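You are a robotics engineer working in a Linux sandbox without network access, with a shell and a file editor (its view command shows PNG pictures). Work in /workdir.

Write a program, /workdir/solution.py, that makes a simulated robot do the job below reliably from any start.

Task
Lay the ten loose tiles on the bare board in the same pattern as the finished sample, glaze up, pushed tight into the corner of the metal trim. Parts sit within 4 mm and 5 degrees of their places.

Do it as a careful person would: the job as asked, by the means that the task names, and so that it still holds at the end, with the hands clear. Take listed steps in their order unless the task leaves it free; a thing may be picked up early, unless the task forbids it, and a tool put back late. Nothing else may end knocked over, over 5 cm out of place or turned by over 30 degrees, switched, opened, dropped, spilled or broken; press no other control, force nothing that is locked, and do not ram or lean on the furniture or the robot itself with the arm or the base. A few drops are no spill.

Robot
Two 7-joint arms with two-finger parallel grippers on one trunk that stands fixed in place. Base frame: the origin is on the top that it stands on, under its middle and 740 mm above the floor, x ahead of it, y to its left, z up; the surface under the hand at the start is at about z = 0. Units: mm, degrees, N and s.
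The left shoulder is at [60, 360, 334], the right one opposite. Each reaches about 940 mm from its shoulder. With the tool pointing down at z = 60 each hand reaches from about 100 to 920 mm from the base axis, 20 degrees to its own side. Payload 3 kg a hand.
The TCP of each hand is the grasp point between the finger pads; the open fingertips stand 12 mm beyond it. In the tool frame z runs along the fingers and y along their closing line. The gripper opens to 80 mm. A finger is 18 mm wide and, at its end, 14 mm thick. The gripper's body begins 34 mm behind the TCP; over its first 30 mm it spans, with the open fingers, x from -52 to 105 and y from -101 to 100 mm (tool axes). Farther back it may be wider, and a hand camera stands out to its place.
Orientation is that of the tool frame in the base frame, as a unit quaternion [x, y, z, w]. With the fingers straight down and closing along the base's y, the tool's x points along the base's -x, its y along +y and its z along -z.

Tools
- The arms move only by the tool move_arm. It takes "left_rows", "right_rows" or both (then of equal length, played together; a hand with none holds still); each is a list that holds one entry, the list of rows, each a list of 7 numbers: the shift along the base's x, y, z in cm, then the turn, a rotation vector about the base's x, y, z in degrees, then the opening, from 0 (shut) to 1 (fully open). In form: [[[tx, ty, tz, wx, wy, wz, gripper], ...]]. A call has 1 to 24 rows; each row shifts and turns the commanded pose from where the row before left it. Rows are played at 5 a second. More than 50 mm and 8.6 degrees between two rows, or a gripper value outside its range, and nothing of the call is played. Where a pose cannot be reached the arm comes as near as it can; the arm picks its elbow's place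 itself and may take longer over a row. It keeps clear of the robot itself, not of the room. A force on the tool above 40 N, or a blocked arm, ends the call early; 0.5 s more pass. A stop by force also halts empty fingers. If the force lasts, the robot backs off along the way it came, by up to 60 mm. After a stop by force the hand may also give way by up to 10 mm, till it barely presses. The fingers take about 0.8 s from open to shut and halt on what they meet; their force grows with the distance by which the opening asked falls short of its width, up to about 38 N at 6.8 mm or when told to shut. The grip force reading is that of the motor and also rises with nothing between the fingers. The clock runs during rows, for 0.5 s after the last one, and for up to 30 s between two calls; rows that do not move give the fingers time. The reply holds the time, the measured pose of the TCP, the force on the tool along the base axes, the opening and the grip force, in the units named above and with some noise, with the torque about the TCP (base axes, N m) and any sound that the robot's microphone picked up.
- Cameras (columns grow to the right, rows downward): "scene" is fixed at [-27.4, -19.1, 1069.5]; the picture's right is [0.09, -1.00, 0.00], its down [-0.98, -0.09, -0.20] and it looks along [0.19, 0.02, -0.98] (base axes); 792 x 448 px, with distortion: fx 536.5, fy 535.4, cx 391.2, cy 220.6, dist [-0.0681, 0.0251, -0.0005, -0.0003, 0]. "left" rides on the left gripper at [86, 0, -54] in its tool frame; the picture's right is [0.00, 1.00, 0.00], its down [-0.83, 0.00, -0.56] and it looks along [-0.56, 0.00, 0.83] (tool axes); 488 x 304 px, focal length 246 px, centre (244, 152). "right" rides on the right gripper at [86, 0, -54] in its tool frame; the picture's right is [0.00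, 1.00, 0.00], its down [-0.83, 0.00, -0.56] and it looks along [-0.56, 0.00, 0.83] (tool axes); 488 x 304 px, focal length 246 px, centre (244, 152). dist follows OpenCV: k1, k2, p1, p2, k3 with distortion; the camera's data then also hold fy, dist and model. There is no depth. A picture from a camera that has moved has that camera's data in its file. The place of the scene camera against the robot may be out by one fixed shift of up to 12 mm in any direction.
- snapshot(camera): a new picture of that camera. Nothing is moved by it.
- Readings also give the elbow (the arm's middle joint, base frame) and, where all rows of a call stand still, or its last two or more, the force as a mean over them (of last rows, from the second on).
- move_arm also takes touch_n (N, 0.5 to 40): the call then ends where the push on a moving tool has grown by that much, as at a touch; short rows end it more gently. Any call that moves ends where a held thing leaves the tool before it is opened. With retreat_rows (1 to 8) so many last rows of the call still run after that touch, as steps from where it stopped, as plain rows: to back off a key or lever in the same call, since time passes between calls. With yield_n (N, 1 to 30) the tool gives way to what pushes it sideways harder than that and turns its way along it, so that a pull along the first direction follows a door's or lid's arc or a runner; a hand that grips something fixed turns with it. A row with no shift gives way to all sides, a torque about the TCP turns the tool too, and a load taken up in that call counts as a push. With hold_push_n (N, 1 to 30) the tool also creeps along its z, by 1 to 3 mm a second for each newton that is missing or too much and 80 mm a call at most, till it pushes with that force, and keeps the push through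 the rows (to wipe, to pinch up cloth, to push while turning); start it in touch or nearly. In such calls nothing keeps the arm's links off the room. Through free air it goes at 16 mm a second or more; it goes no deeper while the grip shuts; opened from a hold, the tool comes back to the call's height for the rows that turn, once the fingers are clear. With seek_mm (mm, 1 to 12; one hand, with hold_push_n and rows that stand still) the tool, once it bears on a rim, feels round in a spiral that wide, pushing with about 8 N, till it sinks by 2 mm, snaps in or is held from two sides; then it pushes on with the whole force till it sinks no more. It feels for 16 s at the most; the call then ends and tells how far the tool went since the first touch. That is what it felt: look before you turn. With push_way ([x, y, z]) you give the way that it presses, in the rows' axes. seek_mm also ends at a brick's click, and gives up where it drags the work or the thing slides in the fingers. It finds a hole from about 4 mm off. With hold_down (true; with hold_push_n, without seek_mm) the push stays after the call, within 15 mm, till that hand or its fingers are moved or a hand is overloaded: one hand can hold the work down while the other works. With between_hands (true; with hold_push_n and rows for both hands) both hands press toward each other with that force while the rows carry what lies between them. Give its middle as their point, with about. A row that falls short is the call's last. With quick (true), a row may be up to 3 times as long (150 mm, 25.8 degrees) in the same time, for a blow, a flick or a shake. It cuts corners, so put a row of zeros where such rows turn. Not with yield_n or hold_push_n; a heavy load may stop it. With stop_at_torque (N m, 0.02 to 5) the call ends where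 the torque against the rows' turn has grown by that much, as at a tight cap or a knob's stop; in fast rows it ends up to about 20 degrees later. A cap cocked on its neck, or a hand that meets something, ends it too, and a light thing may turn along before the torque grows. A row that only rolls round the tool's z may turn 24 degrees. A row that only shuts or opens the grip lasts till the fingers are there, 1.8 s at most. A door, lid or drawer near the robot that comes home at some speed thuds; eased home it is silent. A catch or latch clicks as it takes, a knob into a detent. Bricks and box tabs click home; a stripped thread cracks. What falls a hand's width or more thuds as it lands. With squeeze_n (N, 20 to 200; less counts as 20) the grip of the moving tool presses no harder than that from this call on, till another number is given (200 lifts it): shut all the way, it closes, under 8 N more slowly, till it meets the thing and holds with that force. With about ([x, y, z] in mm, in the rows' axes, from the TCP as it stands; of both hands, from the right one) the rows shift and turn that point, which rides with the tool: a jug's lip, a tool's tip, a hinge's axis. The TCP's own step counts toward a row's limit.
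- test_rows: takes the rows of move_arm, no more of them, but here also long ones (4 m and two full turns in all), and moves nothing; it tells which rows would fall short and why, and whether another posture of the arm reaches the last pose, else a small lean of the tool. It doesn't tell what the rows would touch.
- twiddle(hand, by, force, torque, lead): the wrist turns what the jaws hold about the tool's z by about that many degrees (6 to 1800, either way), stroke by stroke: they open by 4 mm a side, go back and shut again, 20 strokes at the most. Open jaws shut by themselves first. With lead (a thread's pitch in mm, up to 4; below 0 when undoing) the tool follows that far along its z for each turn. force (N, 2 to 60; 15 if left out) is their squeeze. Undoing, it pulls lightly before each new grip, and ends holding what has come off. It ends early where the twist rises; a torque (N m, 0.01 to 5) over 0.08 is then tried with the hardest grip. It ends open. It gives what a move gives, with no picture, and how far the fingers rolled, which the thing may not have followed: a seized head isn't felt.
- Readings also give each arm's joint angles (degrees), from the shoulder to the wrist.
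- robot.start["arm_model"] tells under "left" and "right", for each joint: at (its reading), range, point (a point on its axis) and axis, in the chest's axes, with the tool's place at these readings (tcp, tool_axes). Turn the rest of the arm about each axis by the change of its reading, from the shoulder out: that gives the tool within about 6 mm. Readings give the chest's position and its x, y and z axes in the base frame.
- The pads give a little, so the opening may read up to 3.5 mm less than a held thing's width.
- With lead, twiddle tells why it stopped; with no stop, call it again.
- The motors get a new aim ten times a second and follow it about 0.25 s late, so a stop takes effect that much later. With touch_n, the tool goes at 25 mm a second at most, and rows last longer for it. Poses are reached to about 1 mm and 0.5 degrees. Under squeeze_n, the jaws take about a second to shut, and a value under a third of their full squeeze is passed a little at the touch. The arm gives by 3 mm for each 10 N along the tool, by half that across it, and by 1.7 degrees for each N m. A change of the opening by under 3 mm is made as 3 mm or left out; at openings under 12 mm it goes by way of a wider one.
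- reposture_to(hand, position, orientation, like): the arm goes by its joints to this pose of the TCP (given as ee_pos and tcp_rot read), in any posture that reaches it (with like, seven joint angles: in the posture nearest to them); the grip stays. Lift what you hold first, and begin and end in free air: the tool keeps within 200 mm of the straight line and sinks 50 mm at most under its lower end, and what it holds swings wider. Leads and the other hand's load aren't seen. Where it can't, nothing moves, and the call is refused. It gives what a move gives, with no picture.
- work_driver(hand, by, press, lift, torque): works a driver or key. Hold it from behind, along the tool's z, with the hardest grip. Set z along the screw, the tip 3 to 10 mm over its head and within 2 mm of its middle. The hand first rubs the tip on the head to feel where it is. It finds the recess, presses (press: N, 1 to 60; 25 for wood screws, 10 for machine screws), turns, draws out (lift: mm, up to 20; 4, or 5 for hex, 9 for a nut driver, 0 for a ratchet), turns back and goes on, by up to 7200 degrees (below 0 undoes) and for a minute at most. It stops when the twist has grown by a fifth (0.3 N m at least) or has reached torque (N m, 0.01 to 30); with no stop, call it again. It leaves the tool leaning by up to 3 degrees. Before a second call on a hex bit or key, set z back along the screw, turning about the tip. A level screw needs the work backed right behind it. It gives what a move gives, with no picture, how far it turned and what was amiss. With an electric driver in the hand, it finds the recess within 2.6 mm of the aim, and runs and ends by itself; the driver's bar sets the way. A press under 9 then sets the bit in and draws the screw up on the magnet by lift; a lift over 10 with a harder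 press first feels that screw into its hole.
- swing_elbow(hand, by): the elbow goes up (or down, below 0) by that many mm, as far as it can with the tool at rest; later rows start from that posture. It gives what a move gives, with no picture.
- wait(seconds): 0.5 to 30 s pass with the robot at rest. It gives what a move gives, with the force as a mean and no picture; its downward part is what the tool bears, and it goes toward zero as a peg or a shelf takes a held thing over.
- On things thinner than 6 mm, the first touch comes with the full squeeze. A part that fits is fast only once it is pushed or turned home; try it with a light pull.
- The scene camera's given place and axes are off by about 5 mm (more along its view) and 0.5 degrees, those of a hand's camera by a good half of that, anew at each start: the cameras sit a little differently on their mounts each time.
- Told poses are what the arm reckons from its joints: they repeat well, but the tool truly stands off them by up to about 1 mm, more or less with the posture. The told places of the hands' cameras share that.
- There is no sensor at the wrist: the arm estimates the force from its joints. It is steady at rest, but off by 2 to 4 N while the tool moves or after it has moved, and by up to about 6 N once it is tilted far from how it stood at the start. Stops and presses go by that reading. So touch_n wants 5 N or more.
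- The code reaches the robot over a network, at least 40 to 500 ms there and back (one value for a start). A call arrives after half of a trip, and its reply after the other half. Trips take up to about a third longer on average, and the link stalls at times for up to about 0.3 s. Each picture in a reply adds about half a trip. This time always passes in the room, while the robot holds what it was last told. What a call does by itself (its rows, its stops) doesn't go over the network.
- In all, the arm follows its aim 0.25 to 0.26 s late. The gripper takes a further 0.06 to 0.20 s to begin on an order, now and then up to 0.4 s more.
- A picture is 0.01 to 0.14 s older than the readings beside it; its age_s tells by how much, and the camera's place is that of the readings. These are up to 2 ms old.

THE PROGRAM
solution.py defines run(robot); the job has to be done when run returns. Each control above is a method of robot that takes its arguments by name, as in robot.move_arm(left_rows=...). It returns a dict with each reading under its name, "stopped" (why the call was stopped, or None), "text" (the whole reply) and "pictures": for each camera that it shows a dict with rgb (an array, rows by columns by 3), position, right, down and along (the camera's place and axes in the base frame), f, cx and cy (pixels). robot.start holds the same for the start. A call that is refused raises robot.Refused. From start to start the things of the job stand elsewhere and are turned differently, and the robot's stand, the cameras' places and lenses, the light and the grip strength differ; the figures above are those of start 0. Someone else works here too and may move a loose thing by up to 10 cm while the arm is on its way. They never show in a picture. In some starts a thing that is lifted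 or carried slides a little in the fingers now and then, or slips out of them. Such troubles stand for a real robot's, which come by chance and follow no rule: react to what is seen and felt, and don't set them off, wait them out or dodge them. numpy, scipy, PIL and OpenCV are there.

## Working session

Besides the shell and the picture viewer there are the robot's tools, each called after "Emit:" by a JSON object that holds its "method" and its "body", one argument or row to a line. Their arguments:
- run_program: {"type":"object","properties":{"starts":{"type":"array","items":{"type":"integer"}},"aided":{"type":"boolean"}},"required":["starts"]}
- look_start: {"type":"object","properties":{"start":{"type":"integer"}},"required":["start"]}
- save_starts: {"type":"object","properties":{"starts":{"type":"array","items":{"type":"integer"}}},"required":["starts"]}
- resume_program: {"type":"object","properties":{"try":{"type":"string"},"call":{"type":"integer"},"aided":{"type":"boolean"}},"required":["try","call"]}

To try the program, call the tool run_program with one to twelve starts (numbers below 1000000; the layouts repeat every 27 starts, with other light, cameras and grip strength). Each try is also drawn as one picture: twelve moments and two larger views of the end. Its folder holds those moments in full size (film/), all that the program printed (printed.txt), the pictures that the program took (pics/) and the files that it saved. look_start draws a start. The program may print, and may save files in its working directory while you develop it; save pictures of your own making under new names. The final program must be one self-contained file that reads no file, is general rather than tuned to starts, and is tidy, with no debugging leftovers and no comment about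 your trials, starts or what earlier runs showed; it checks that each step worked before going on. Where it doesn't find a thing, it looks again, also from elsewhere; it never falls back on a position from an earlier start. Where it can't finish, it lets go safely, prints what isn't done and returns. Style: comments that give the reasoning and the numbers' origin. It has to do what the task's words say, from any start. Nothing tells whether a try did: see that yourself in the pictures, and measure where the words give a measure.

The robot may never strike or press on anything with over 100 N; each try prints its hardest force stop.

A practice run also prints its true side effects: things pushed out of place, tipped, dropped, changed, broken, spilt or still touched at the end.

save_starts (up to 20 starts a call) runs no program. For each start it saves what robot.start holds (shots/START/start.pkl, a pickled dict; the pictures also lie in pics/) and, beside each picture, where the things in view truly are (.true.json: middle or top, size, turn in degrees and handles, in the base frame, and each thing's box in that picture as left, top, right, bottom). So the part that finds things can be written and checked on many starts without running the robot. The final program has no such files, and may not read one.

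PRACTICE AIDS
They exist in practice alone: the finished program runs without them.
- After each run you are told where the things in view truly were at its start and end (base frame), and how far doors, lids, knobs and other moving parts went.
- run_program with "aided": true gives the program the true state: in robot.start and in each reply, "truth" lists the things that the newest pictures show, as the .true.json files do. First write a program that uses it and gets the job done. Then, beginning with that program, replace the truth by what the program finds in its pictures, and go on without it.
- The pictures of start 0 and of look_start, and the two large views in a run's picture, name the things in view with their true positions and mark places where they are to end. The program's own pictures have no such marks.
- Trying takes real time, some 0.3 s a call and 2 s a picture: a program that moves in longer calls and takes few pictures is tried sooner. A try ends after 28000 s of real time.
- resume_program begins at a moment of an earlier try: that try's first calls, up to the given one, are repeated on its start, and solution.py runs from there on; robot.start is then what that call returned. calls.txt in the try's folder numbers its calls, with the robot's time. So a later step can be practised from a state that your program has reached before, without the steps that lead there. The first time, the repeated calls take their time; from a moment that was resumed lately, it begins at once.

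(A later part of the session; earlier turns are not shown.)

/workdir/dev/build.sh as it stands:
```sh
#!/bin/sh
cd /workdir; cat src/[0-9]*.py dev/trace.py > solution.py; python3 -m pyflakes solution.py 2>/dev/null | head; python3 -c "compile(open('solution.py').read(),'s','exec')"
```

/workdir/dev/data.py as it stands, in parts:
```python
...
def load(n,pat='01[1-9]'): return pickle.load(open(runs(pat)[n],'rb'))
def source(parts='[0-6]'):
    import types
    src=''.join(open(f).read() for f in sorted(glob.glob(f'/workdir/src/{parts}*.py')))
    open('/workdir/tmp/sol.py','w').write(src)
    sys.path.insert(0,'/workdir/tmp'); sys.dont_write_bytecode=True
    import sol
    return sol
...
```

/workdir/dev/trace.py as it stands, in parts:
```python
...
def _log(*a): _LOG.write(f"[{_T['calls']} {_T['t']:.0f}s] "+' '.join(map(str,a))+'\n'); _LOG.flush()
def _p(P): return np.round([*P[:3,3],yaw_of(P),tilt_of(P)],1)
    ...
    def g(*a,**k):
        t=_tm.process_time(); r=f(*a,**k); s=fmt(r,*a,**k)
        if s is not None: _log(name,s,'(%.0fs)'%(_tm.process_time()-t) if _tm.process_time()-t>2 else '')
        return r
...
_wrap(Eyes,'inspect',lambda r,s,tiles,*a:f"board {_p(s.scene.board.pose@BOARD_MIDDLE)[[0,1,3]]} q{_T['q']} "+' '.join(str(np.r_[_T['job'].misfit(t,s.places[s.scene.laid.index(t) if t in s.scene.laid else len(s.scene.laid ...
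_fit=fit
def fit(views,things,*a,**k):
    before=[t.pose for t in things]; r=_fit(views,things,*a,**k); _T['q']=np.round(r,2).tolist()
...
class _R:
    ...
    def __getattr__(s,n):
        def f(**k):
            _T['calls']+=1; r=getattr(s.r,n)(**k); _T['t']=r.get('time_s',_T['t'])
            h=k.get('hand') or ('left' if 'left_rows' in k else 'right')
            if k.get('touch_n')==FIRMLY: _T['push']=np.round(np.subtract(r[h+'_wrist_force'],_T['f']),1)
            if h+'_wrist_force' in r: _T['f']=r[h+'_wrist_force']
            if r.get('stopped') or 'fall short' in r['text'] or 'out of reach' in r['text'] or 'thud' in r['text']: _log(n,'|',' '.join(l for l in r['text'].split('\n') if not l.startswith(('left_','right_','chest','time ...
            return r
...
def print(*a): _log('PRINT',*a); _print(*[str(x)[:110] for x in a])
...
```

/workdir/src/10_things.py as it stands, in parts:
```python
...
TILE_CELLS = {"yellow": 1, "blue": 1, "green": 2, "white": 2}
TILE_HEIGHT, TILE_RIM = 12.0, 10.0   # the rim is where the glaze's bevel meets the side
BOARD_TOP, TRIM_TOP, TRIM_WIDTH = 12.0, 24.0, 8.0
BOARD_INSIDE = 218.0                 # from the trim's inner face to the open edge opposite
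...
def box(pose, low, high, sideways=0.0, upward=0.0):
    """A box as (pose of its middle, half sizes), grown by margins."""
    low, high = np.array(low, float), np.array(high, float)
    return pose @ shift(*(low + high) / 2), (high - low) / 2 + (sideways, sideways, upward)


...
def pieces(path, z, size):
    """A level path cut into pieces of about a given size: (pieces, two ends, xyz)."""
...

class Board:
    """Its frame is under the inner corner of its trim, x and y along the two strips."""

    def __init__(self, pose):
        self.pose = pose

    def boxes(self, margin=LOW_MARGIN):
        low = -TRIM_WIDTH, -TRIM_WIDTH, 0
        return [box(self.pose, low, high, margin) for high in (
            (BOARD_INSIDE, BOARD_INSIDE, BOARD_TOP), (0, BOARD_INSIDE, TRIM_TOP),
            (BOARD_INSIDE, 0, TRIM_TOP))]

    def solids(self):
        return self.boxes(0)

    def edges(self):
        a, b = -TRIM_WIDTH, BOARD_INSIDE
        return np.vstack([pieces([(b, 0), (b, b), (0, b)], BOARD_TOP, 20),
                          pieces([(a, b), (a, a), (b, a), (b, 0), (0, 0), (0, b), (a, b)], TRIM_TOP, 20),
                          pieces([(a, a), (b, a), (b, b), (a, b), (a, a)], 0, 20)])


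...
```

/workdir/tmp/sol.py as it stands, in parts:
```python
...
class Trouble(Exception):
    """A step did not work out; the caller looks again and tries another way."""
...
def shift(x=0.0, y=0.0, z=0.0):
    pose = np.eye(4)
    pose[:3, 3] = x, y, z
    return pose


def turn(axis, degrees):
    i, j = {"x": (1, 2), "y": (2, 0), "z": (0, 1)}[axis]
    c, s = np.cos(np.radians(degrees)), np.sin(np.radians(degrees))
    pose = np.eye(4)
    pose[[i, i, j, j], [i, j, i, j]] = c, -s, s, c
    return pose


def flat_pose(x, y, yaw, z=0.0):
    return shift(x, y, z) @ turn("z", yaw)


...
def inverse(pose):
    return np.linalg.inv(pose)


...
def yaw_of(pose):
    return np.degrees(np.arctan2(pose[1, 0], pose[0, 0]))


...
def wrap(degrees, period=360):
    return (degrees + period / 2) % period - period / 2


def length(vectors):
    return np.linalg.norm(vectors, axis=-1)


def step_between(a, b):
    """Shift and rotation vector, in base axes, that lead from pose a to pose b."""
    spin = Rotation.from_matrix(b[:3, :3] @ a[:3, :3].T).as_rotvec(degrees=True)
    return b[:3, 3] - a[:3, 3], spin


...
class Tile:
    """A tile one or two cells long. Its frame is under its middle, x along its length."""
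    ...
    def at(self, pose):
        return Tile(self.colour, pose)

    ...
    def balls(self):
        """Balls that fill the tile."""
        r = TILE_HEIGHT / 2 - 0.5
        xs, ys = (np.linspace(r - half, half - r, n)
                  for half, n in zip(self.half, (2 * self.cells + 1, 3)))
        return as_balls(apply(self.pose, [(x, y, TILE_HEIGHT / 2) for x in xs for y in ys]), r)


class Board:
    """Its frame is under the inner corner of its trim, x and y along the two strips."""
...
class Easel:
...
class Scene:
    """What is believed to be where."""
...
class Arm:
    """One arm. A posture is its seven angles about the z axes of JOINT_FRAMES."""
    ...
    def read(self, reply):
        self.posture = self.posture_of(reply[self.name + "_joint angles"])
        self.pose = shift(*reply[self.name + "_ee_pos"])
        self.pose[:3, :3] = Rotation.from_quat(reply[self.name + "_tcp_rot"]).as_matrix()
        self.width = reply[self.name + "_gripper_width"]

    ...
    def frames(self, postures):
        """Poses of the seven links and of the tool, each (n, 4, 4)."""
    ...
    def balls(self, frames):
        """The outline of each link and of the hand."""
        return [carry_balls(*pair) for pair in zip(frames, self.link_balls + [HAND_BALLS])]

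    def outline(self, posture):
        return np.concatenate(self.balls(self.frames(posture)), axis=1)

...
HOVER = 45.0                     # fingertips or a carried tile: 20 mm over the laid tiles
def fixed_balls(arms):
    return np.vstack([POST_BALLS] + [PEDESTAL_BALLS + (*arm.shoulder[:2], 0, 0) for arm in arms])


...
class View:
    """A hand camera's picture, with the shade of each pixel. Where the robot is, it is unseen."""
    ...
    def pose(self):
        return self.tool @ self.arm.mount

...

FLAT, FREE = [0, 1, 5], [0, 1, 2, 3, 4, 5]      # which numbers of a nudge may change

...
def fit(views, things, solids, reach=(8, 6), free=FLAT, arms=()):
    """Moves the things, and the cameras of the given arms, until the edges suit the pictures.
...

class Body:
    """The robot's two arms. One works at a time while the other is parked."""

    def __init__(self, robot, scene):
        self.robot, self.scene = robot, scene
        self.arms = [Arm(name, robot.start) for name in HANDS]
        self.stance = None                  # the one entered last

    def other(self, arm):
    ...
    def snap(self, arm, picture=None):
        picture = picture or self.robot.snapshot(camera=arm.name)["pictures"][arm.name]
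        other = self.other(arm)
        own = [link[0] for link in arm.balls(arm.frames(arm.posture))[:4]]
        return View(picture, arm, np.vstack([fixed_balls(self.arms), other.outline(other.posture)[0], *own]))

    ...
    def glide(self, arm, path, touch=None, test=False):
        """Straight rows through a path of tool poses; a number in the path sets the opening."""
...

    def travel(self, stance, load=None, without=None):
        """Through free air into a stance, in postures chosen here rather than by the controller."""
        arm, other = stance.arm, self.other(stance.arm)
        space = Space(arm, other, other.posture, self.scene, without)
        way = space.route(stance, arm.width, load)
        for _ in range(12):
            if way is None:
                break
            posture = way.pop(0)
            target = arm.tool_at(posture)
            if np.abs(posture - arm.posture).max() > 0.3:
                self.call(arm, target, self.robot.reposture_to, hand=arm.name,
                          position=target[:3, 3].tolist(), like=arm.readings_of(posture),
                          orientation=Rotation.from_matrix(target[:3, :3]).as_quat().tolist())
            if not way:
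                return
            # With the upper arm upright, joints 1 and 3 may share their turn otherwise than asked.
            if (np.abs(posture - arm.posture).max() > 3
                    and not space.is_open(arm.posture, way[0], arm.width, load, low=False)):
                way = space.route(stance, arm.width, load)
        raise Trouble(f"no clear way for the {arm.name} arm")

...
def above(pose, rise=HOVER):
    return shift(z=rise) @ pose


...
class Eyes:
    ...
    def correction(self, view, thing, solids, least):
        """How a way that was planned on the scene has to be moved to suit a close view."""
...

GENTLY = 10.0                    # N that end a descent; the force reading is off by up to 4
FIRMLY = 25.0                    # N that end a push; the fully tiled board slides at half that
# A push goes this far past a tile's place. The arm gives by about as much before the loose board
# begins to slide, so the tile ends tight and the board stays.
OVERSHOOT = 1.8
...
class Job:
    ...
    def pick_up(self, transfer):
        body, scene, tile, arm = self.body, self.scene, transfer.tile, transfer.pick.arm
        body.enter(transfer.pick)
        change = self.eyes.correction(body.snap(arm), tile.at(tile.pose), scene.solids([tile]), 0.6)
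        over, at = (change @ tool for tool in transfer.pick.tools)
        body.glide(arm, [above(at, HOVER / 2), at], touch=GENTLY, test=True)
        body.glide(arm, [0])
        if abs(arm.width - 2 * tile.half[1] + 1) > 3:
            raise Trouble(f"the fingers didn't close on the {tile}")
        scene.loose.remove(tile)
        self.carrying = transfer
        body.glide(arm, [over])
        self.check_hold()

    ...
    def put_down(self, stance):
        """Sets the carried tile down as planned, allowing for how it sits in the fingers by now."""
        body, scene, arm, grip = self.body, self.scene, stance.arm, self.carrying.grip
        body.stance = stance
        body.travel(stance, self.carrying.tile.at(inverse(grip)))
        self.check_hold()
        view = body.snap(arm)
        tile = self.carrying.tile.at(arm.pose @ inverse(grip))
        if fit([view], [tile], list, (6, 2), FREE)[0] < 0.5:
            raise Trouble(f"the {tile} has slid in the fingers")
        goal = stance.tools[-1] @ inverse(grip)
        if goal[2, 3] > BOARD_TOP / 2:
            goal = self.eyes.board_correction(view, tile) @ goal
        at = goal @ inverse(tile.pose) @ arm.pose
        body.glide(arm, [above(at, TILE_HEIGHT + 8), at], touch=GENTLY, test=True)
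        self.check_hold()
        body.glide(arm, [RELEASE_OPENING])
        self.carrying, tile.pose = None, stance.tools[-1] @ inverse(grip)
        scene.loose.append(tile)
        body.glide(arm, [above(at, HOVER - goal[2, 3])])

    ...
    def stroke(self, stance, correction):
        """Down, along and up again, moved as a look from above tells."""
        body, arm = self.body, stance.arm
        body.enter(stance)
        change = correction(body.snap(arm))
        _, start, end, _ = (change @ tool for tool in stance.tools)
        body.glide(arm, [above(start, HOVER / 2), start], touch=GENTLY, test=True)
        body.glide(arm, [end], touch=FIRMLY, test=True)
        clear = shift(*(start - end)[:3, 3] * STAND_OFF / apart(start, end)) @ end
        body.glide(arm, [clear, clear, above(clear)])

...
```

View /workdir/tmp/o.png

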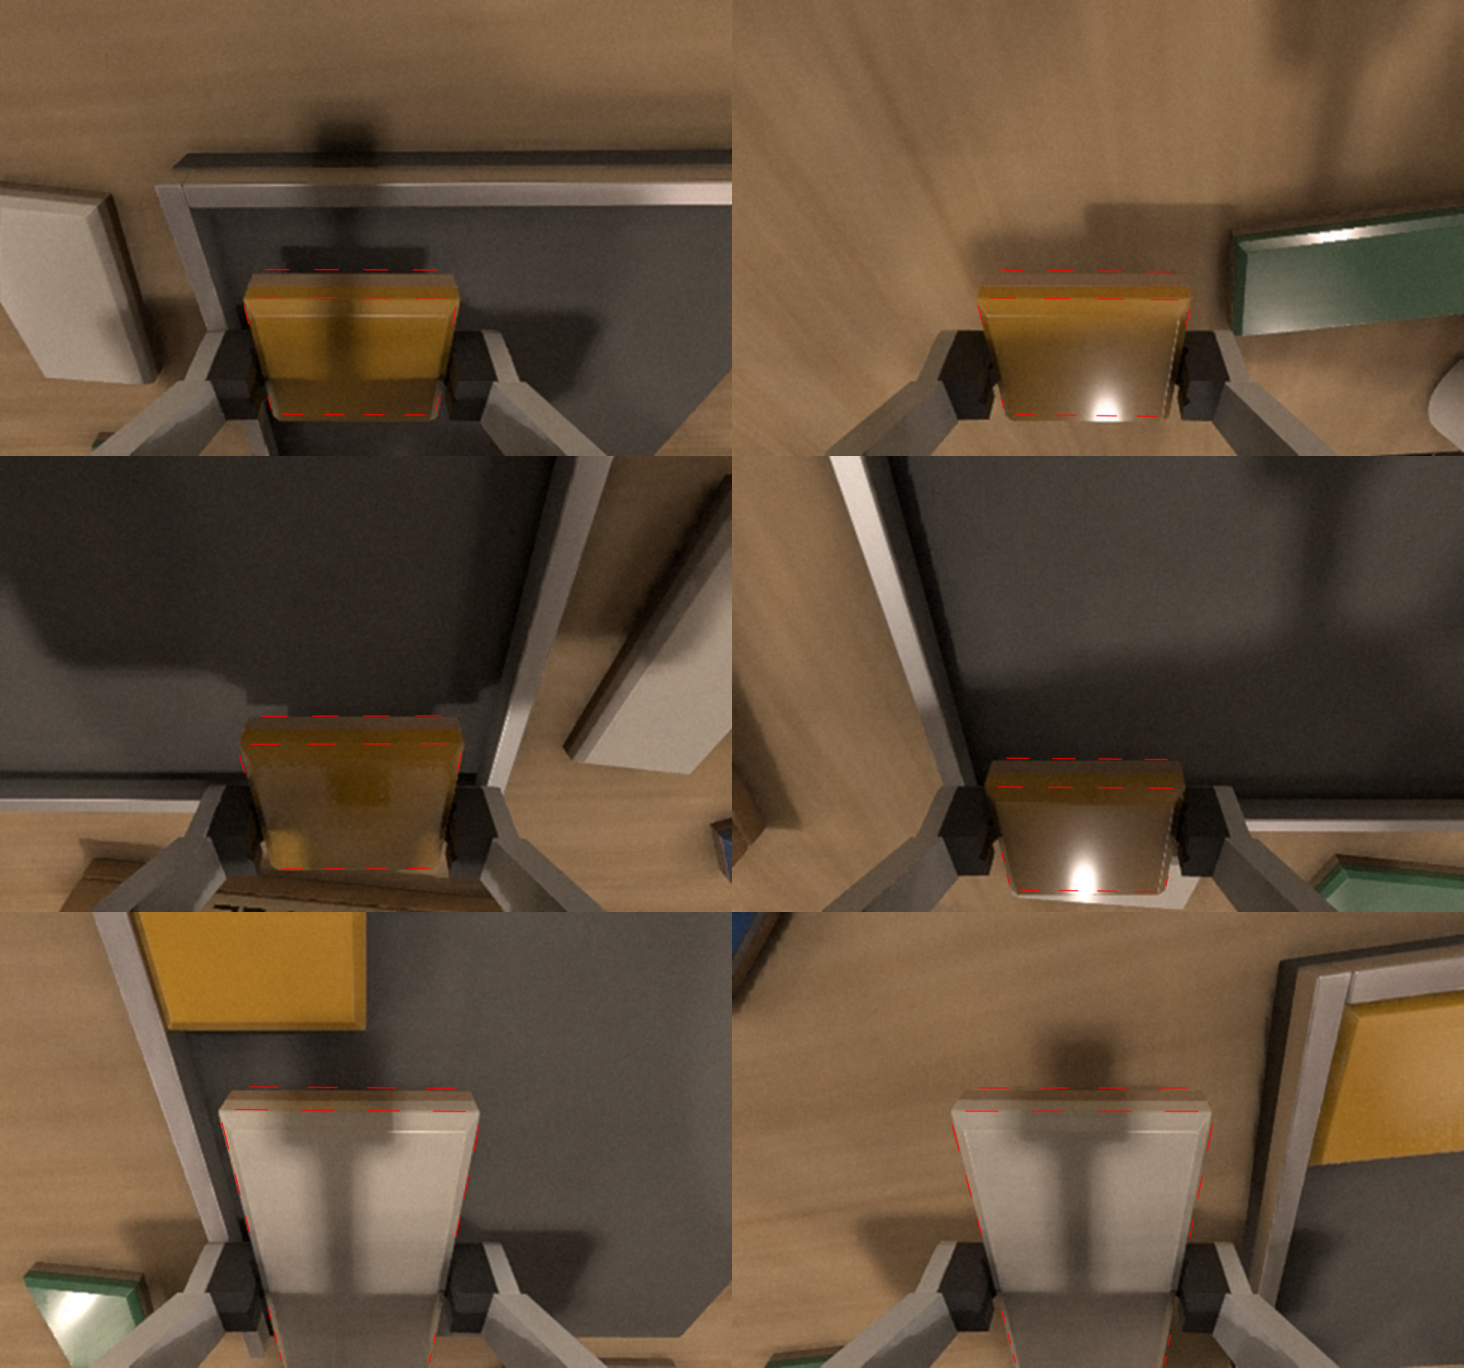

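```bash
cd /workdir; cat >> dev/data.py <<'E'
def mkview(S,d,l):
    import numpy as np, copy
    d['start'].setdefault('pictures',{h:dict(position=[0,0,0],right=[1,0,0],down=[0,1,0],along=[0,0,1]) for h in S.HANDS})
    arms=d.setdefault('arms',{h:S.Arm(h,d['start']) for h in S.HANDS})
    a=arms[l['hand']]; a.pose=l['pose']; a.width=l['width']; a.mount=l['mount']; o=arms['left' if l['hand']=='right' else 'right']
    own=np.concatenate(a.balls(a.frames(l['Q'][a.name]))[:4],1)[0]
    v=S.View(l['pic'],a,np.vstack([S.fixed_balls(list(arms.values())),own,o.outline(l['Q'][o.name])[0]])); v.tag=l['tag']; v.truth=l['truth']
    return v
def mkscene(S,l):
    s=l['scene']; sc=S.Scene()
    sc.board=None if s['board'] is None else S.Board(s['board']); sc.easel=None if s['easel'] is None else S.Easel(s['easel'])
    sc.loose=[S.Tile(*t) for t in s['loose']]; sc.laid=[S.Tile(*t) for t in s['laid']]; sc.table=s['table']; sc.clutter=s['clutter']
    return sc
def sheet(ims,cols,out='/workdir/tmp/o.png',scale=1):
    import cv2,numpy as np
    ims=list(ims)+[np.zeros_like(ims[0])]*(-len(ims)%cols)
    cv2.imwrite(out,cv2.resize(np.vstack([np.hstack(ims[i:i+cols]) for i in range(0,len(ims),cols)]),None,fx=scale,fy=scale,interpolation=cv2.INTER_AREA))
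E
cat > tmp/a3.py <<'E'
import sys; sys.path.insert(0,'dev')
from data import *
import numpy as np, cv2
from scipy import ndimage
S=source()
d=load(147,'014')
ims=[]
for l in d['log']:
    if l['tag'] in ('71','286','252'):
        v=mkview(S,d,l)
        im=cv2.resize(np.clip(v.rgb[100:304,130:340,::-1]*1.4,0,255).astype(np.uint8),None,fx=3.4,fy=3.4,interpolation=cv2.INTER_CUBIC)
        if l['tag']!='252': ims.append(im)
        p=v.rgb[:,185:205].mean(1); g=np.linalg.norm(ndimage.gaussian_filter1d(np.log(p+4),.8,0,order=1),axis=1)
        rows=[i+(g[i+1]-g[i-1])/(2*(2*g[i]-g[i-1]-g[i+1])) for i in range(105,300) if g[i]>g[i-1] and g[i]>g[i+1] and g[i]>.03]
        print(l['tag'],np.round(rows,1))
        M=l['mount']
        for r in rows:
            ray=M[:3,:3]@np.r_[(np.array([195,r])-v.centre)/v.focal,1]; o=M[:3,3]
            print('   %.1f'%r,'x at tile z=0,6,10,12:',np.round([(o+ray*((14-z)-o[2])/ray[2])[0] for z in (0,6,10,12)],1))
sheet(ims,2)
E
python3 tmp/a3.py
```

```text
71 [105.9 110.8 113.9 117.1 121.9 124.1 137.6 150.8 163.8 169.8 181.8 190.9
 195.1 198.5 206.  209.  211.2 215.8 223.9 232.2 238.1 241.8 251.7 256.3
 258.8 271.  280.3 288.1 290.9 294.  298.7]
   105.9 x at tile z=0,6,10,12: [56.  58.6 60.4 61.2]
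   110.8 x at tile z=0,6,10,12: [54.3 57.1 58.9 59.8]
   113.9 x at tile z=0,6,10,12: [53.2 56.1 58.  58.9]
   117.1 x at tile z=0,6,10,12: [52.1 55.  57.  58. ]
   121.9 x at tile z=0,6,10,12: [50.3 53.4 55.5 56.5]
   124.1 x at tile z=0,6,10,12: [49.5 52.7 54.8 55.9]
   137.6 x at tile z=0,6,10,12: [44.3 47.9 50.3 51.5]
   150.8 x at tile z=0,6,10,12: [38.9 43.  45.7 47. ]
   163.8 x at tile z=0,6,10,12: [33.2 37.7 40.7 42.2]
   169.8 x at tile z=0,6,10,12: [30.3 35.1 38.3 39.9]
   181.8 x at tile z=0,6,10,12: [24.4 29.7 33.2 34.9]
   190.9 x at tile z=0,6,10,12: [19.6 25.3 29.1 31. ]
   195.1 x at tile z=0,6,10,12: [17.4 23.2 27.1 29. ]
   198.5 x at tile z=0,6,10,12: [15.5 21.5 25.5 27.5]
   206.0 x at tile z=0,6,10,12: [11.1 17.5 21.7 23.8]
   209.0 x at tile z=0,6,10,12: [ 9.3 15.8 20.2 22.4]
   211.2 x at tile z=0,6,10,12: [ 8.  14.6 19.  21.2]
   215.8 x at tile z=0,6,10,12: [ 5.1 12.  16.6 18.8]
   223.9 x at tile z=0,6,10,12: [-0.2  7.1 12.  14.4]
   232.2 x at tile z=0,6,10,12: [-5.9  1.9  7.1  9.7]
   238.1 x at tile z=0,6,10,12: [-10.2  -2.    3.4   6.1]
   241.8 x at tile z=0,6,10,12: [-13.   -4.6   1.    3.8]
   251.7 x at tile z=0,6,10,12: [-20.7 -11.7  -5.7  -2.7]
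   256.3 x at tile z=0,6,10,12: [-24.6 -15.3  -9.   -5.9]
   258.8 x at tile z=0,6,10,12: [-26.7 -17.2 -10.9  -7.7]
   271.0 x at tile z=0,6,10,12: [-37.9 -27.4 -20.5 -17. ]
   280.3 x at tile z=0,6,10,12: [-47.1 -35.9 -28.4 -24.7]
   288.1 x at tile z=0,6,10,12: [-55.4 -43.5 -35.6 -31.6]
   290.9 x at tile z=0,6,10,12: [-58.5 -46.4 -38.2 -34.2]
   294.0 x at tile z=0,6,10,12: [-62.2 -49.7 -41.4 -37.2]
   298.7 x at tile z=0,6,10,12: [-67.8 -54.8 -46.2 -41.9]
252 [115.3 119.9 124.8 128.8 136.  139.8 147.6 150.1 161.6 170.8 180.3 190.3
 196.4 197.7 203.1 212.9 221.  233.  252.3 261.  267.2 271.9 283.  293.3]
   115.3 x at tile z=0,6,10,12: [52.7 55.6 57.6 58.5]
   119.9 x at tile z=0,6,10,12: [51.1 54.1 56.1 57.2]
   124.8 x at tile z=0,6,10,12: [49.3 52.5 54.6 55.7]
   128.8 x at tile z=0,6,10,12: [47.8 51.1 53.3 54.4]
   136.0 x at tile z=0,6,10,12: [45.  48.5 50.9 52.1]
   139.8 x at tile z=0,6,10,12: [43.5 47.1 49.6 50.8]
   147.6 x at tile z=0,6,10,12: [40.3 44.2 46.8 48.1]
   150.1 x at tile z=0,6,10,12: [39.2 43.2 45.9 47.3]
   161.6 x at tile z=0,6,10,12: [34.2 38.6 41.6 43. ]
   170.8 x at tile z=0,6,10,12: [29.9 34.7 37.9 39.5]
   180.3 x at tile z=0,6,10,12: [25.2 30.4 33.9 35.6]
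   190.3 x at tile z=0,6,10,12: [20.  25.6 29.4 31.2]
   196.4 x at tile z=0,6,10,12: [16.7 22.6 26.5 28.5]
   197.7 x at tile z=0,6,10,12: [15.9 21.9 25.9 27.8]
   203.1 x at tile z=0,6,10,12: [12.8 19.1 23.2 25.3]
   212.9 x at tile z=0,6,10,12: [ 6.9 13.6 18.1 20.3]
   221.0 x at tile z=0,6,10,12: [ 1.7  8.9 13.7 16. ]
   233.0 x at tile z=0,6,10,12: [-6.5  1.3  6.6  9.2]
   252.3 x at tile z=0,6,10,12: [-21.2 -12.2  -6.1  -3.1]
   261.0 x at tile z=0,6,10,12: [-28.7 -19.  -12.5  -9.3]
   267.2 x at tile z=0,6,10,12: [-34.3 -24.1 -17.4 -14. ]
   271.9 x at tile z=0,6,10,12: [-38.7 -28.2 -21.2 -17.7]
   283.0 x at tile z=0,6,10,12: [-49.9 -38.5 -30.9 -27. ]
   293.3 x at tile z=0,6,10,12: [-61.4 -49.  -40.7 -36.6]
286 [113.4 118.2 125.1 132.3 145.3 152.5 156.  162.8 165.8 253.5]
   113.4 x at tile z=0,6,10,12: [53.4 56.2 58.1 59.1]
   118.2 x at tile z=0,6,10,12: [51.7 54.7 56.6 57.6]
   125.1 x at tile z=0,6,10,12: [49.2 52.4 54.5 55.5]
   132.3 x at tile z=0,6,10,12: [46.4 49.8 52.1 53.3]
   145.3 x at tile z=0,6,10,12: [41.2 45.1 47.7 49. ]
   152.5 x at tile z=0,6,10,12: [38.2 42.3 45.  46.4]
   156.0 x at tile z=0,6,10,12: [36.7 40.9 43.7 45.1]
   162.8 x at tile z=0,6,10,12: [33.6 38.1 41.1 42.6]
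   165.8 x at tile z=0,6,10,12: [32.2 36.8 39.9 41.4]
   253.5 x at tile z=0,6,10,12: [-22.2 -13.1  -7.   -4. ]
```

View /workdir/tmp/o.png

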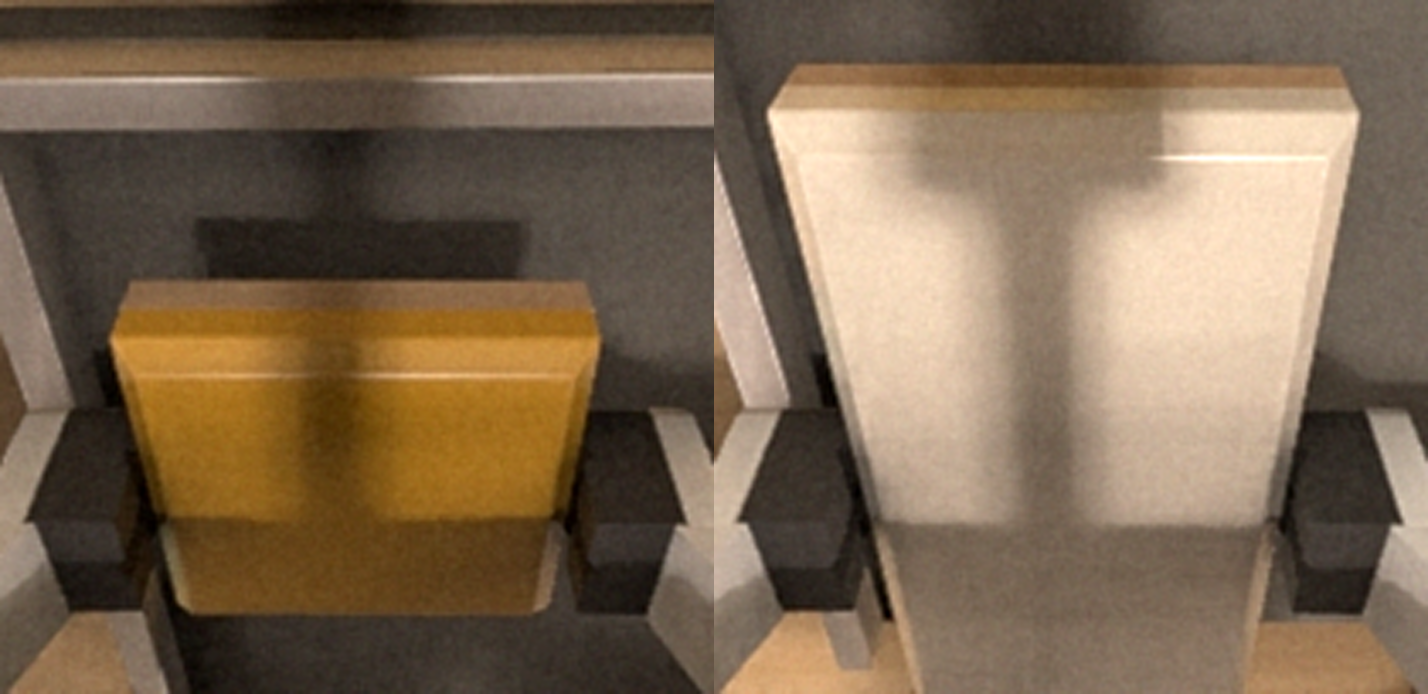

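```bash
cd /workdir; python3 - <<'E'
import re
def sub(f,a,b,n=1):
    s=open(f).read(); assert s.count(a)>=1,(f,a); open(f,'w').write(s.replace(a,b) if n==0 else s.replace(a,b,n))
sub('src/10_things.py','''TILE_HEIGHT, TILE_RIM = 12.0, 10.0   # the rim is where the glaze's bevel meets the side
BOARD_TOP, TRIM_TOP, TRIM_WIDTH = 12.0, 24.0, 8.0''','''TILE_HEIGHT, TILE_RIM = 12.0, 9.5    # the rim is where the glaze's bevel meets the side
GLAZE_LINE = 5.0                     # below this a tile's side is bare clay
BOARD_TOP, TRIM_TOP, TRIM_WIDTH = 12.7, 24.0, 8.0''')
sub('src/10_things.py','''class Board:
''','''class CloseUp(Tile):
    """A tile right under the hand, where its bevel and its glaze line show as edges of their own."""

    def __init__(self, tile):
        super().__init__(tile.colour, tile.pose)
        self.top = self.half - (TILE_HEIGHT - TILE_RIM)

    def solids(self):
        return super().solids() + [box(self.pose, (*-self.top, 0), (*self.top, TILE_HEIGHT))]

    def edges(self):
        return np.vstack([super().edges(), pieces(self.outline, GLAZE_LINE, 14),
                          pieces(np.sign(self.outline) * self.top, TILE_HEIGHT, 14)])


class Board:
''')
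E
cat > dev/ed.py <<'E'
def sub(f,a,b,n=1):
    import glob
    f=glob.glob('/workdir/src/'+f+'*.py')[0] if f[0].isdigit() else '/workdir/'+f
    s=open(f).read(); assert s.count(a)>=1,(f,a); assert n==0 or s.count(a)==1,('many',f,a); open(f,'w').write(s.replace(a,b))
E
cat > tmp/a4.py <<'E'
import sys; sys.path.insert(0,'dev')
from data import *
import numpy as np, cv2
np.set_printoptions(precision=1,suppress=True,linewidth=200)
S=source()
d=load(147,'014')
for l in d['log']:
    if not l['truth'] or l['pose'][2,3]>65: continue
    v=mkview(S,d,l)
    t=min([t for t in l['truth'] if 'tile' in t['name']],key=lambda t:np.linalg.norm(t['centre'][:2]-l['pose'][:2,3]),default=None)
    if t is None: continue
    P=S.flat_pose(*t['centre'][:2],t['yaw'],t['centre'][2]-6); P=P@S.turn('z',90*round(S.wrap(S.yaw_of(l['pose'])-t['yaw'])/90))
    out=[]
    for C in (lambda t:t,S.CloseUp):
      for off in (0,3):
        T=C(S.Tile(t['name'].split()[0],P@S.shift(off)))
        q=S.fit([v],[T],list,(6,2),[0,2,4] if t['centre'][2]>20 else S.FLAT)
        e=np.r_[S.step_between(np.eye(4),S.inverse(P)@T.pose)]
        out.append(f"{e[[0,2,4] if t['centre'][2]>20 else S.FLAT]} {q[0]:.2f}")
    print(l['tag'],t['name'][:5],'held' if t['centre'][2]>20 else '    ',' | '.join(out))
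E
python3 tmp/a4.py
```

```text
65 yello      [-0.5 -0.9  0. ] 1.00 | [-0.5 -0.9  0. ] 1.00 | [-0.7 -0.9  0.2] 0.97 | [-0.7 -0.9  0.2] 0.97
71 yello held [-4.9  0.5 -1.2] 0.93 | [-1.3  1.1  2.4] 0.94 | [-1.3  0.5  1.2] 0.92 | [-1.8  0.1  1.5] 0.92
76 yello held [-3.8  1.  -1.8] 0.86 | [-0.8  1.1  2.5] 0.88 | [-0.4  0.8  0.9] 0.85 | [-0.4  0.8  0.9] 0.85
92 yello      [-0.2 -0.5  1.6] 0.68 | [-0.2 -2.2  1. ] 0.79 | [-1.   0.1 -0.2] 0.78 | [-1.   0.1 -0.2] 0.78
103 yello      [-0.3 -0.8 -0. ] 1.00 | [-0.3 -0.8 -0. ] 1.00 | [-0.4 -0.9  0. ] 0.97 | [-0.4 -0.9  0. ] 0.97
109 yello held [-0.3  0.3  1.2] 0.93 | [-0.3  0.3  1.2] 0.93 | [ 0.1 -0.  -0.3] 0.96 | [ 0.1 -0.  -0.3] 0.96
114 yello held [-4.   0.1 -2.8] 0.93 | [-0.9  0.4  1.4] 0.86 | [-0.3  0.3 -0.4] 0.96 | [-0.3  0.3 -0.4] 0.96
130 yello      [-0.4 -0.9 -0.1] 0.95 | [-0.4 -0.9 -0.1] 0.95 | [-0.5 -0.8 -0.1] 0.92 | [-0.5 -0.8 -0.1] 0.92
138 yello held [-3.   1.2 -3.5] 0.93 | [-0.5  0.9  1.2] 0.87 | [ 0.2  0.8 -0.9] 0.92 | [ 0.2  0.7 -0.9] 0.92
145 yello held [ 0.3  3.8 -4.8] 0.86 | [-2.5 -0.4  2.7] 0.88 | [-2.3 -0.9  1.4] 0.77 | [ 1.8  2.1 -1.4] 0.88
161 yello      [ 0.3 -0.8 -0.1] 1.00 | [ 0.3 -0.8 -0.1] 1.00 | [ 0.2 -0.8 -0.1] 0.97 | [ 0.2 -0.8 -0.1] 0.97
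167 yello held [-0.3  0.7  0.9] 1.00 | [-0.3  0.7  0.9] 1.00 | [-0.2  0.2 -0.4] 0.96 | [-0.5 -0.  -0.1] 0.96
172 yello held [-3.1 -1.   2.7] 1.00 | [-1.4  0.5  1.5] 0.80 | [-2.9 -1.4  1.6] 0.81 | [-2.8 -1.3  1.4] 0.81
187 yello      [-0.7 -1.1 -0.4] 1.00 | [-0.7 -1.1 -0.4] 1.00 | [-0.8 -1.2 -0.2] 0.88 | [-0.8 -1.2 -0.2] 0.88
193 yello held [-3.   0.3 -2.6] 0.71 | [-1.3 -0.3  2.4] 0.94 | [ 0.4  0.7 -0.5] 0.88 | [ 0.4  0.7 -0.5] 0.88
198 yello held [-2.1  1.8 -3.4] 0.86 | [-1.   0.6  1.9] 0.87 | [-1.9 -0.7  1.4] 0.80 | [ 0.6  1.4 -0.6] 0.88
215 yello      [-0.5 -0.4 -0.4] 0.90 | [-0.5 -0.4 -0.4] 0.90 | [-0.5 -0.3 -0.4] 0.92 | [-0.5 -0.3 -0.3] 0.92
224 yello held [-5.8  0.8  0.4] 0.67 | [-2.1 -0.1  2.7] 0.87 | [-0.2  0.5 -0. ] 0.78 | [-0.2  0.5 -0. ] 0.78
230 yello held [-2.8 -0.6  2.4] 1.00 | [-2.8 -0.6  2.4] 1.00 | [-1.2 -0.3  0.2] 0.89 | [-1.2 -0.3  0.2] 0.89
246 yello      [-0.3 -0.7 -0. ] 1.00 | [-0.3 -0.7 -0. ] 1.00 | [-0.4 -0.8 -0.2] 0.97 | [-0.4 -0.8 -0.2] 0.97
252 yello held [-1.2  0.7  1.5] 0.88 | [0.6 2.  0.7] 1.00 | [ 2.1  2.2 -1.5] 0.96 | [ 2.3  2.3 -1.6] 1.00
280 white      [-0.1  0.6  0.5] 1.00 | [-0.1  0.6  0.5] 1.00 | [-0.1  0.6  0.4] 0.94 | [-0.1  0.6  0.4] 0.94
286 white held [-0.4  0.6  0.3] 1.00 | [-0.4  0.6  0.3] 1.00 | [-0.4  0.4  0.1] 0.94 | [-0.4  0.4  0.1] 0.94
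291 white held [-3.5  0.2  1.4] 0.67 | [1.5 0.3 1.1] 0.68 | [-0.9  0.4  1.3] 0.77 | [-0.9  0.4  1.3] 0.77
```

```bash
cd /workdir; python3 - <<'E'
import sys; sys.path.insert(0,'dev')
from ed import sub
sub('50','''    def travel(self''','''    def lower(self, arm, tool, slack=1.5):
        """Gently down to a pose, upright for the last part; a touch within the slack is arriving."""
        try:
            self.glide(arm, [above(tool, TILE_HEIGHT + 8), tool], touch=GENTLY, test=True)
        except Trouble:
            if arm.pose[2, 3] - tool[2, 3] > slack:
                raise

    def travel(self''')
sub('50','''class Body:''','''GENTLY = 10.0                    # N that end a descent; the force reading is off by up to 4


class Body:''')
sub('60','''GENTLY = 10.0                    # N that end a descent; the force reading is off by up to 4
''','')
sub('60','''body.glide(arm, [above(at, HOVER / 2), at], touch=GENTLY, test=True)''','body.lower(arm, at)')
sub('60','''body.glide(arm, [above(start, HOVER / 2), start], touch=GENTLY, test=True)''','body.lower(arm, start)')
sub('60','''body.glide(arm, [above(at, TILE_HEIGHT + 8), at], touch=GENTLY, test=True)''','body.lower(arm, at, 5)')
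sub('60','''self.eyes.correction(body.snap(arm), tile.at(tile.pose), scene''','''self.eyes.correction(body.snap(arm), CloseUp(tile), scene''')
sub('60','''        if fit([view], [tile], list, (6, 2), FREE)[0] < 0.5:
            raise Trouble(f"the {tile} has slid in the fingers")
''','''        seen = CloseUp(tile)
        if fit([view], [seen], list, (6, 2), SLIDING)[0] < 0.5:
            raise Trouble(f"the {tile} has slid in the fingers")
        if max(length(step_between(tile.pose, seen.pose))) > 4:
            tile.pose = seen.pose
''')
sub('40','''FLAT, FREE = [0, 1, 5], [0, 1, 2, 3, 4, 5]      # which numbers of a nudge may change''','''# Which numbers of a nudge may change: for a thing that lies, and for a tile between the pads.
FLAT, SLIDING = [0, 1, 5], [0, 2, 4]''')
sub('dev/trace.py','''_fit=fit
''','''_lower=Body.lower
def _lower2(s,arm,tool,*a):
    f=_T['f']
    try: _lower(s,arm,tool,*a)
    finally: _log('lower',_p(tool)[:3],'off',(arm.pose-tool)[:3,3],'dF',np.subtract(_T['f'],f))
Body.lower=_lower2
_fit=fit
''')
sub('dev/trace.py',"""('left_','right_','chest','time_s')))[:260])""","""('left_','right_','chest','time_s','left joints','right joints'))).replace('; the commanded pose now lies on the row\\'s line, as far along as the tool got','')[:260])""")
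E
sh dev/build.sh
```

```text
(no output)
```

Emit:
{"method": "run_program", "body": {
  "starts": [147,135,137,138],
  "aided": true
}}

```text
start 147: the program ran to its end; ended at 880 s after 498 calls; force stops 0; side effects: none; picture: runs/015_start147/film.png
truly, at the start (base frame, mm): bare backer board middle [291.0, -106.0, 12.0], turned -94.0 degrees; yellow square tile middle [487.0, -374.0, 6.0], turned -40.0 degrees; white oblong tile middle [352.0, 66.0, 6.0], turned -12.0 degrees; white oblong tile middle [304.0, -408.0, 6.0], turned -12.0 degrees; blue square tile middle [466.0, 153.0, 6.0], turned -150.0 degrees; blue square tile middle [169.0, -520.0, 6.0], turned 161.0 degrees; green oblong tile middle [189.0, 269.0, 6.0], turned -179.0 degrees; green oblong tile middle [346.0, -284.0, 6.0], turned -8.0 degrees; green oblong tile middle [182.0, 101.0, 6.0], turned 167.0 degrees; yellow square tile middle [294.0, 245.0, 6.0], turned 81.0 degrees; white oblong tile middle [100.0, -181.0, 6.0], turned 86.0 degrees; tile sample middle [593.0, -117.0, 127.0], turned -104.0 degrees
truly, at the end (base frame, mm): bare backer board middle [292.0, -105.0, 12.0], turned -93.0 degrees; yellow square tile middle [376.0, -30.0, 19.0], turned 87.0 degrees; white oblong tile middle [299.0, -26.0, 19.0], turned -3.0 degrees; white oblong tile middle [304.0, -408.0, 6.0], turned -12.0 degrees; blue square tile middle [370.0, -133.0, 19.0], turned -3.0 degrees; blue square tile middle [367.0, -184.0, 19.0], turned 177.0 degrees; green oblong tile middle [190.0, 270.0, 6.0], turned -179.0 degrees; green oblong tile middle [317.0, -155.0, 19.0], turned 87.0 degrees; green oblong tile middle [269.0, -101.0, 19.0], turned -93.0 degrees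; yellow square tile middle [302.0, 305.0, 6.0], turned 84.0 degrees; white oblong tile middle [347.0, -80.0, 19.0], turned -3.0 degrees
Looking again: the yellow square tile isn't where it was.
Looking again: a move was refused: it found no way there; nothing moved.
Looking again: a move was refused: it found no way there; nothing moved.
Looking again: a move was refused: it found no way there; nothing moved.
Looking again: a move was refused: it found no way there; nothing moved.
Looking again: a move was refused: it found no way there; nothing moved.
Looking again: a move was refused: it found no way there; nothing moved.
Looking again: the board isn't where it was.
Not done: 7 tiles are laid.

start 135: the program ran to its end; ended at 934 s after 512 calls; force stops 0; side effects: none; picture: runs/015_start135/film.png
truly, at the start (base frame, mm): bare backer board middle [283.0, -122.0, 12.0], turned -90.0 degrees; yellow square tile middle [309.0, -283.0, 6.0], turned 7.0 degrees; white oblong tile middle [250.0, 44.0, 6.0], turned -178.0 degrees; white oblong tile middle [253.0, -416.0, 6.0], turned -25.0 degrees; blue square tile middle [515.0, 73.0, 6.0], turned 127.0 degrees; blue square tile middle [361.0, -430.0, 6.0], turned -9.0 degrees; green oblong tile middle [343.0, 307.0, 6.0], turned -42.0 degrees; green oblong tile middle [193.0, -310.0, 6.0], turned 16.0 degrees; green oblong tile middle [145.0, 171.0, 6.0], turned -64.0 degrees; yellow square tile middle [329.0, 113.0, 6.0], turned 87.0 degrees; white oblong tile middle [498.0, -375.0, 6.0], turned -128.0 degrees; tile sample middle [522.0, -115.0, 127.0], turned -90.0 degrees
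truly, at the end (base frame, mm): bare backer board middle [301.0, -54.0, 12.0], turned -98.0 degrees; yellow square tile middle [390.0, 13.0, 19.0], turned 82.0 degrees; white oblong tile middle [314.0, 25.0, 19.0], turned -8.0 degrees; white oblong tile middle [253.0, -416.0, 6.0], turned -25.0 degrees; blue square tile middle [369.0, -139.0, 19.0], turned 172.0 degrees; blue square tile middle [376.0, -88.0, 19.0], turned -8.0 degrees; green oblong tile middle [322.0, -106.0, 19.0], turned 82.0 degrees; green oblong tile middle [196.0, -310.0, 6.0], turned 19.0 degrees; green oblong tile middle [278.0, -48.0, 19.0], turned 82.0 degrees; yellow square tile middle [329.0, 113.0, 6.0], turned 87.0 degrees; white oblong tile middle [358.0, -34.0, 19.0], turned 172.0 degrees
Looking again: a move was refused: it found no way there; nothing moved.
Looking again: a move was refused: it found no way there; nothing moved.
Looking again: a move was refused: it found no way there; nothing moved.
Looking again: a move was refused: it found no way there; nothing moved.
Looking again: the green oblong tile has slid in the fingers.
Looking again: the green oblong tile has slid in the fingers.
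Looking again: the green oblong tile has slid in the fingers.
Looking again: a move was refused: it found no way there; nothing moved.
Not done: 7 tiles are laid.

start 137: the program ran to its end; ended at 830 s after 532 calls; force stops 2, the hardest at 40 N; side effects: none; picture: runs/015_start137/film.png
truly, at the start (base frame, mm): bare backer board middle [229.0, -48.0, 12.0], turned 165.0 degrees; yellow square tile middle [440.0, -410.0, 6.0], turned 142.0 degrees; white oblong tile middle [324.0, 172.0, 6.0], turned 170.0 degrees; white oblong tile middle [464.0, -268.0, 6.0], turned 91.0 degrees; blue square tile middle [474.0, 335.0, 6.0], turned 96.0 degrees; blue square tile middle [342.0, -253.0, 6.0], turned -81.0 degrees; green oblong tile middle [371.0, 381.0, 6.0], turned -108.0 degrees; green oblong tile middle [167.0, -270.0, 6.0], turned 79.0 degrees; green oblong tile middle [202.0, 238.0, 6.0], turned 2.0 degrees; yellow square tile middle [496.0, 172.0, 6.0], turned 173.0 degrees; white oblong tile middle [310.0, -423.0, 6.0], turned -126.0 degrees; tile sample middle [527.0, -17.0, 127.0], turned -90.0 degrees
truly, at the end (base frame, mm): bare backer board middle [242.0, -52.0, 12.0], turned 165.0 degrees; yellow square tile middle [239.0, 26.0, 19.0], turned -105.0 degrees; white oblong tile middle [255.0, -111.0, 19.0], turned 75.0 degrees; white oblong tile middle [318.0, -75.0, 19.0], turned 75.0 degrees; blue square tile middle [199.0, -123.0, 19.0], turned -105.0 degrees; blue square tile middle [150.0, -109.0, 19.0], turned 75.0 degrees; green oblong tile middle [250.0, -30.0, 19.0], turned -15.0 degrees; green oblong tile middle [313.0, 6.0, 19.0], turned 165.0 degrees; green oblong tile middle [188.0, -67.0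, 19.0], turned -15.0 degrees; yellow square tile middle [298.0, -149.0, 19.0], turned 75.0 degrees; white oblong tile middle [183.0, 14.0, 19.0], turned -105.0 degrees
Looking again: stopped in row 2 (left hand): the force on the tool passed its limit at 40 N (the readings are 
Looking again: stopped in row 1 (right hand): the force on the tool passed its limit at 40 N (the readings are
Looking again: a move was refused: it found no way there; nothing moved.
Looking again: a move was refused: it found no way there; nothing moved.
Looking again: a laid tile had come loose.
Done: all tiles lie tight in the sample's pattern.

start 138: the program ran to its end; ended at 724 s after 446 calls; force stops 0; side effects: none; picture: runs/015_start138/film.png
truly, at the start (base frame, mm): bare backer board middle [287.0, -133.0, 12.0], turned -99.0 degrees; yellow square tile middle [418.0, -336.0, 6.0], turned 85.0 degrees; white oblong tile middle [359.0, 189.0, 6.0], turned 56.0 degrees; white oblong tile middle [310.0, -428.0, 6.0], turned 8.0 degrees; blue square tile middle [343.0, 52.0, 6.0], turned 41.0 degrees; blue square tile middle [498.0, -474.0, 6.0], turned 41.0 degrees; green oblong tile middle [236.0, 326.0, 6.0], turned 153.0 degrees; green oblong tile middle [205.0, -332.0, 6.0], turned -152.0 degrees; green oblong tile middle [213.0, 173.0, 6.0], turned -24.0 degrees; yellow square tile middle [472.0, 185.0, 6.0], turned 57.0 degrees; white oblong tile middle [246.0, -564.0, 6.0], turned -32.0 degrees; tile sample middle [581.0, -38.0, 127.0], turned -101.0 degrees
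truly, at the end (base frame, mm): bare backer board middle [288.0, -132.0, 12.0], turned -99.0 degrees; yellow square tile middle [418.0, -336.0, 6.0], turned 85.0 degrees; white oblong tile middle [303.0, -54.0, 19.0], turned -9.0 degrees; white oblong tile middle [345.0, -113.0, 19.0], turned -9.0 degrees; blue square tile middle [363.0, -167.0, 19.0], turned 171.0 degrees; blue square tile middle [355.0, -218.0, 19.0], turned 81.0 degrees; green oblong tile middle [236.0, 326.0, 6.0], turned 153.0 degrees; green oblong tile middle [205.0, -332.0, 6.0], turned -152.0 degrees; green oblong tile middle [213.0, 173.0, 6.0], turned -24.0 degrees; yellow square tile middle [379.0, -66.0, 19.0], turned -9.0 degrees; white oblong tile middle [246.0, -564.0, 6.0], turned -32.0 degrees
Looking again: stopped (left hand): the held thing left the tool; the commanded pose is now the measured one.
Looking again: a move was refused: it found no way there; nothing moved.
Looking again: a move was refused: it found no way there; nothing moved.
Looking again: a move was refused: it found no way there; nothing moved.
Looking again: a move was refused: it found no way there; nothing moved.
Looking again: a move was refused: it found no way there; nothing moved.
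Looking again: a move was refused: it found no way there; nothing moved.
Looking again: a move was refused: it found no way there; nothing moved.
Not done: 5 tiles are laid.
```

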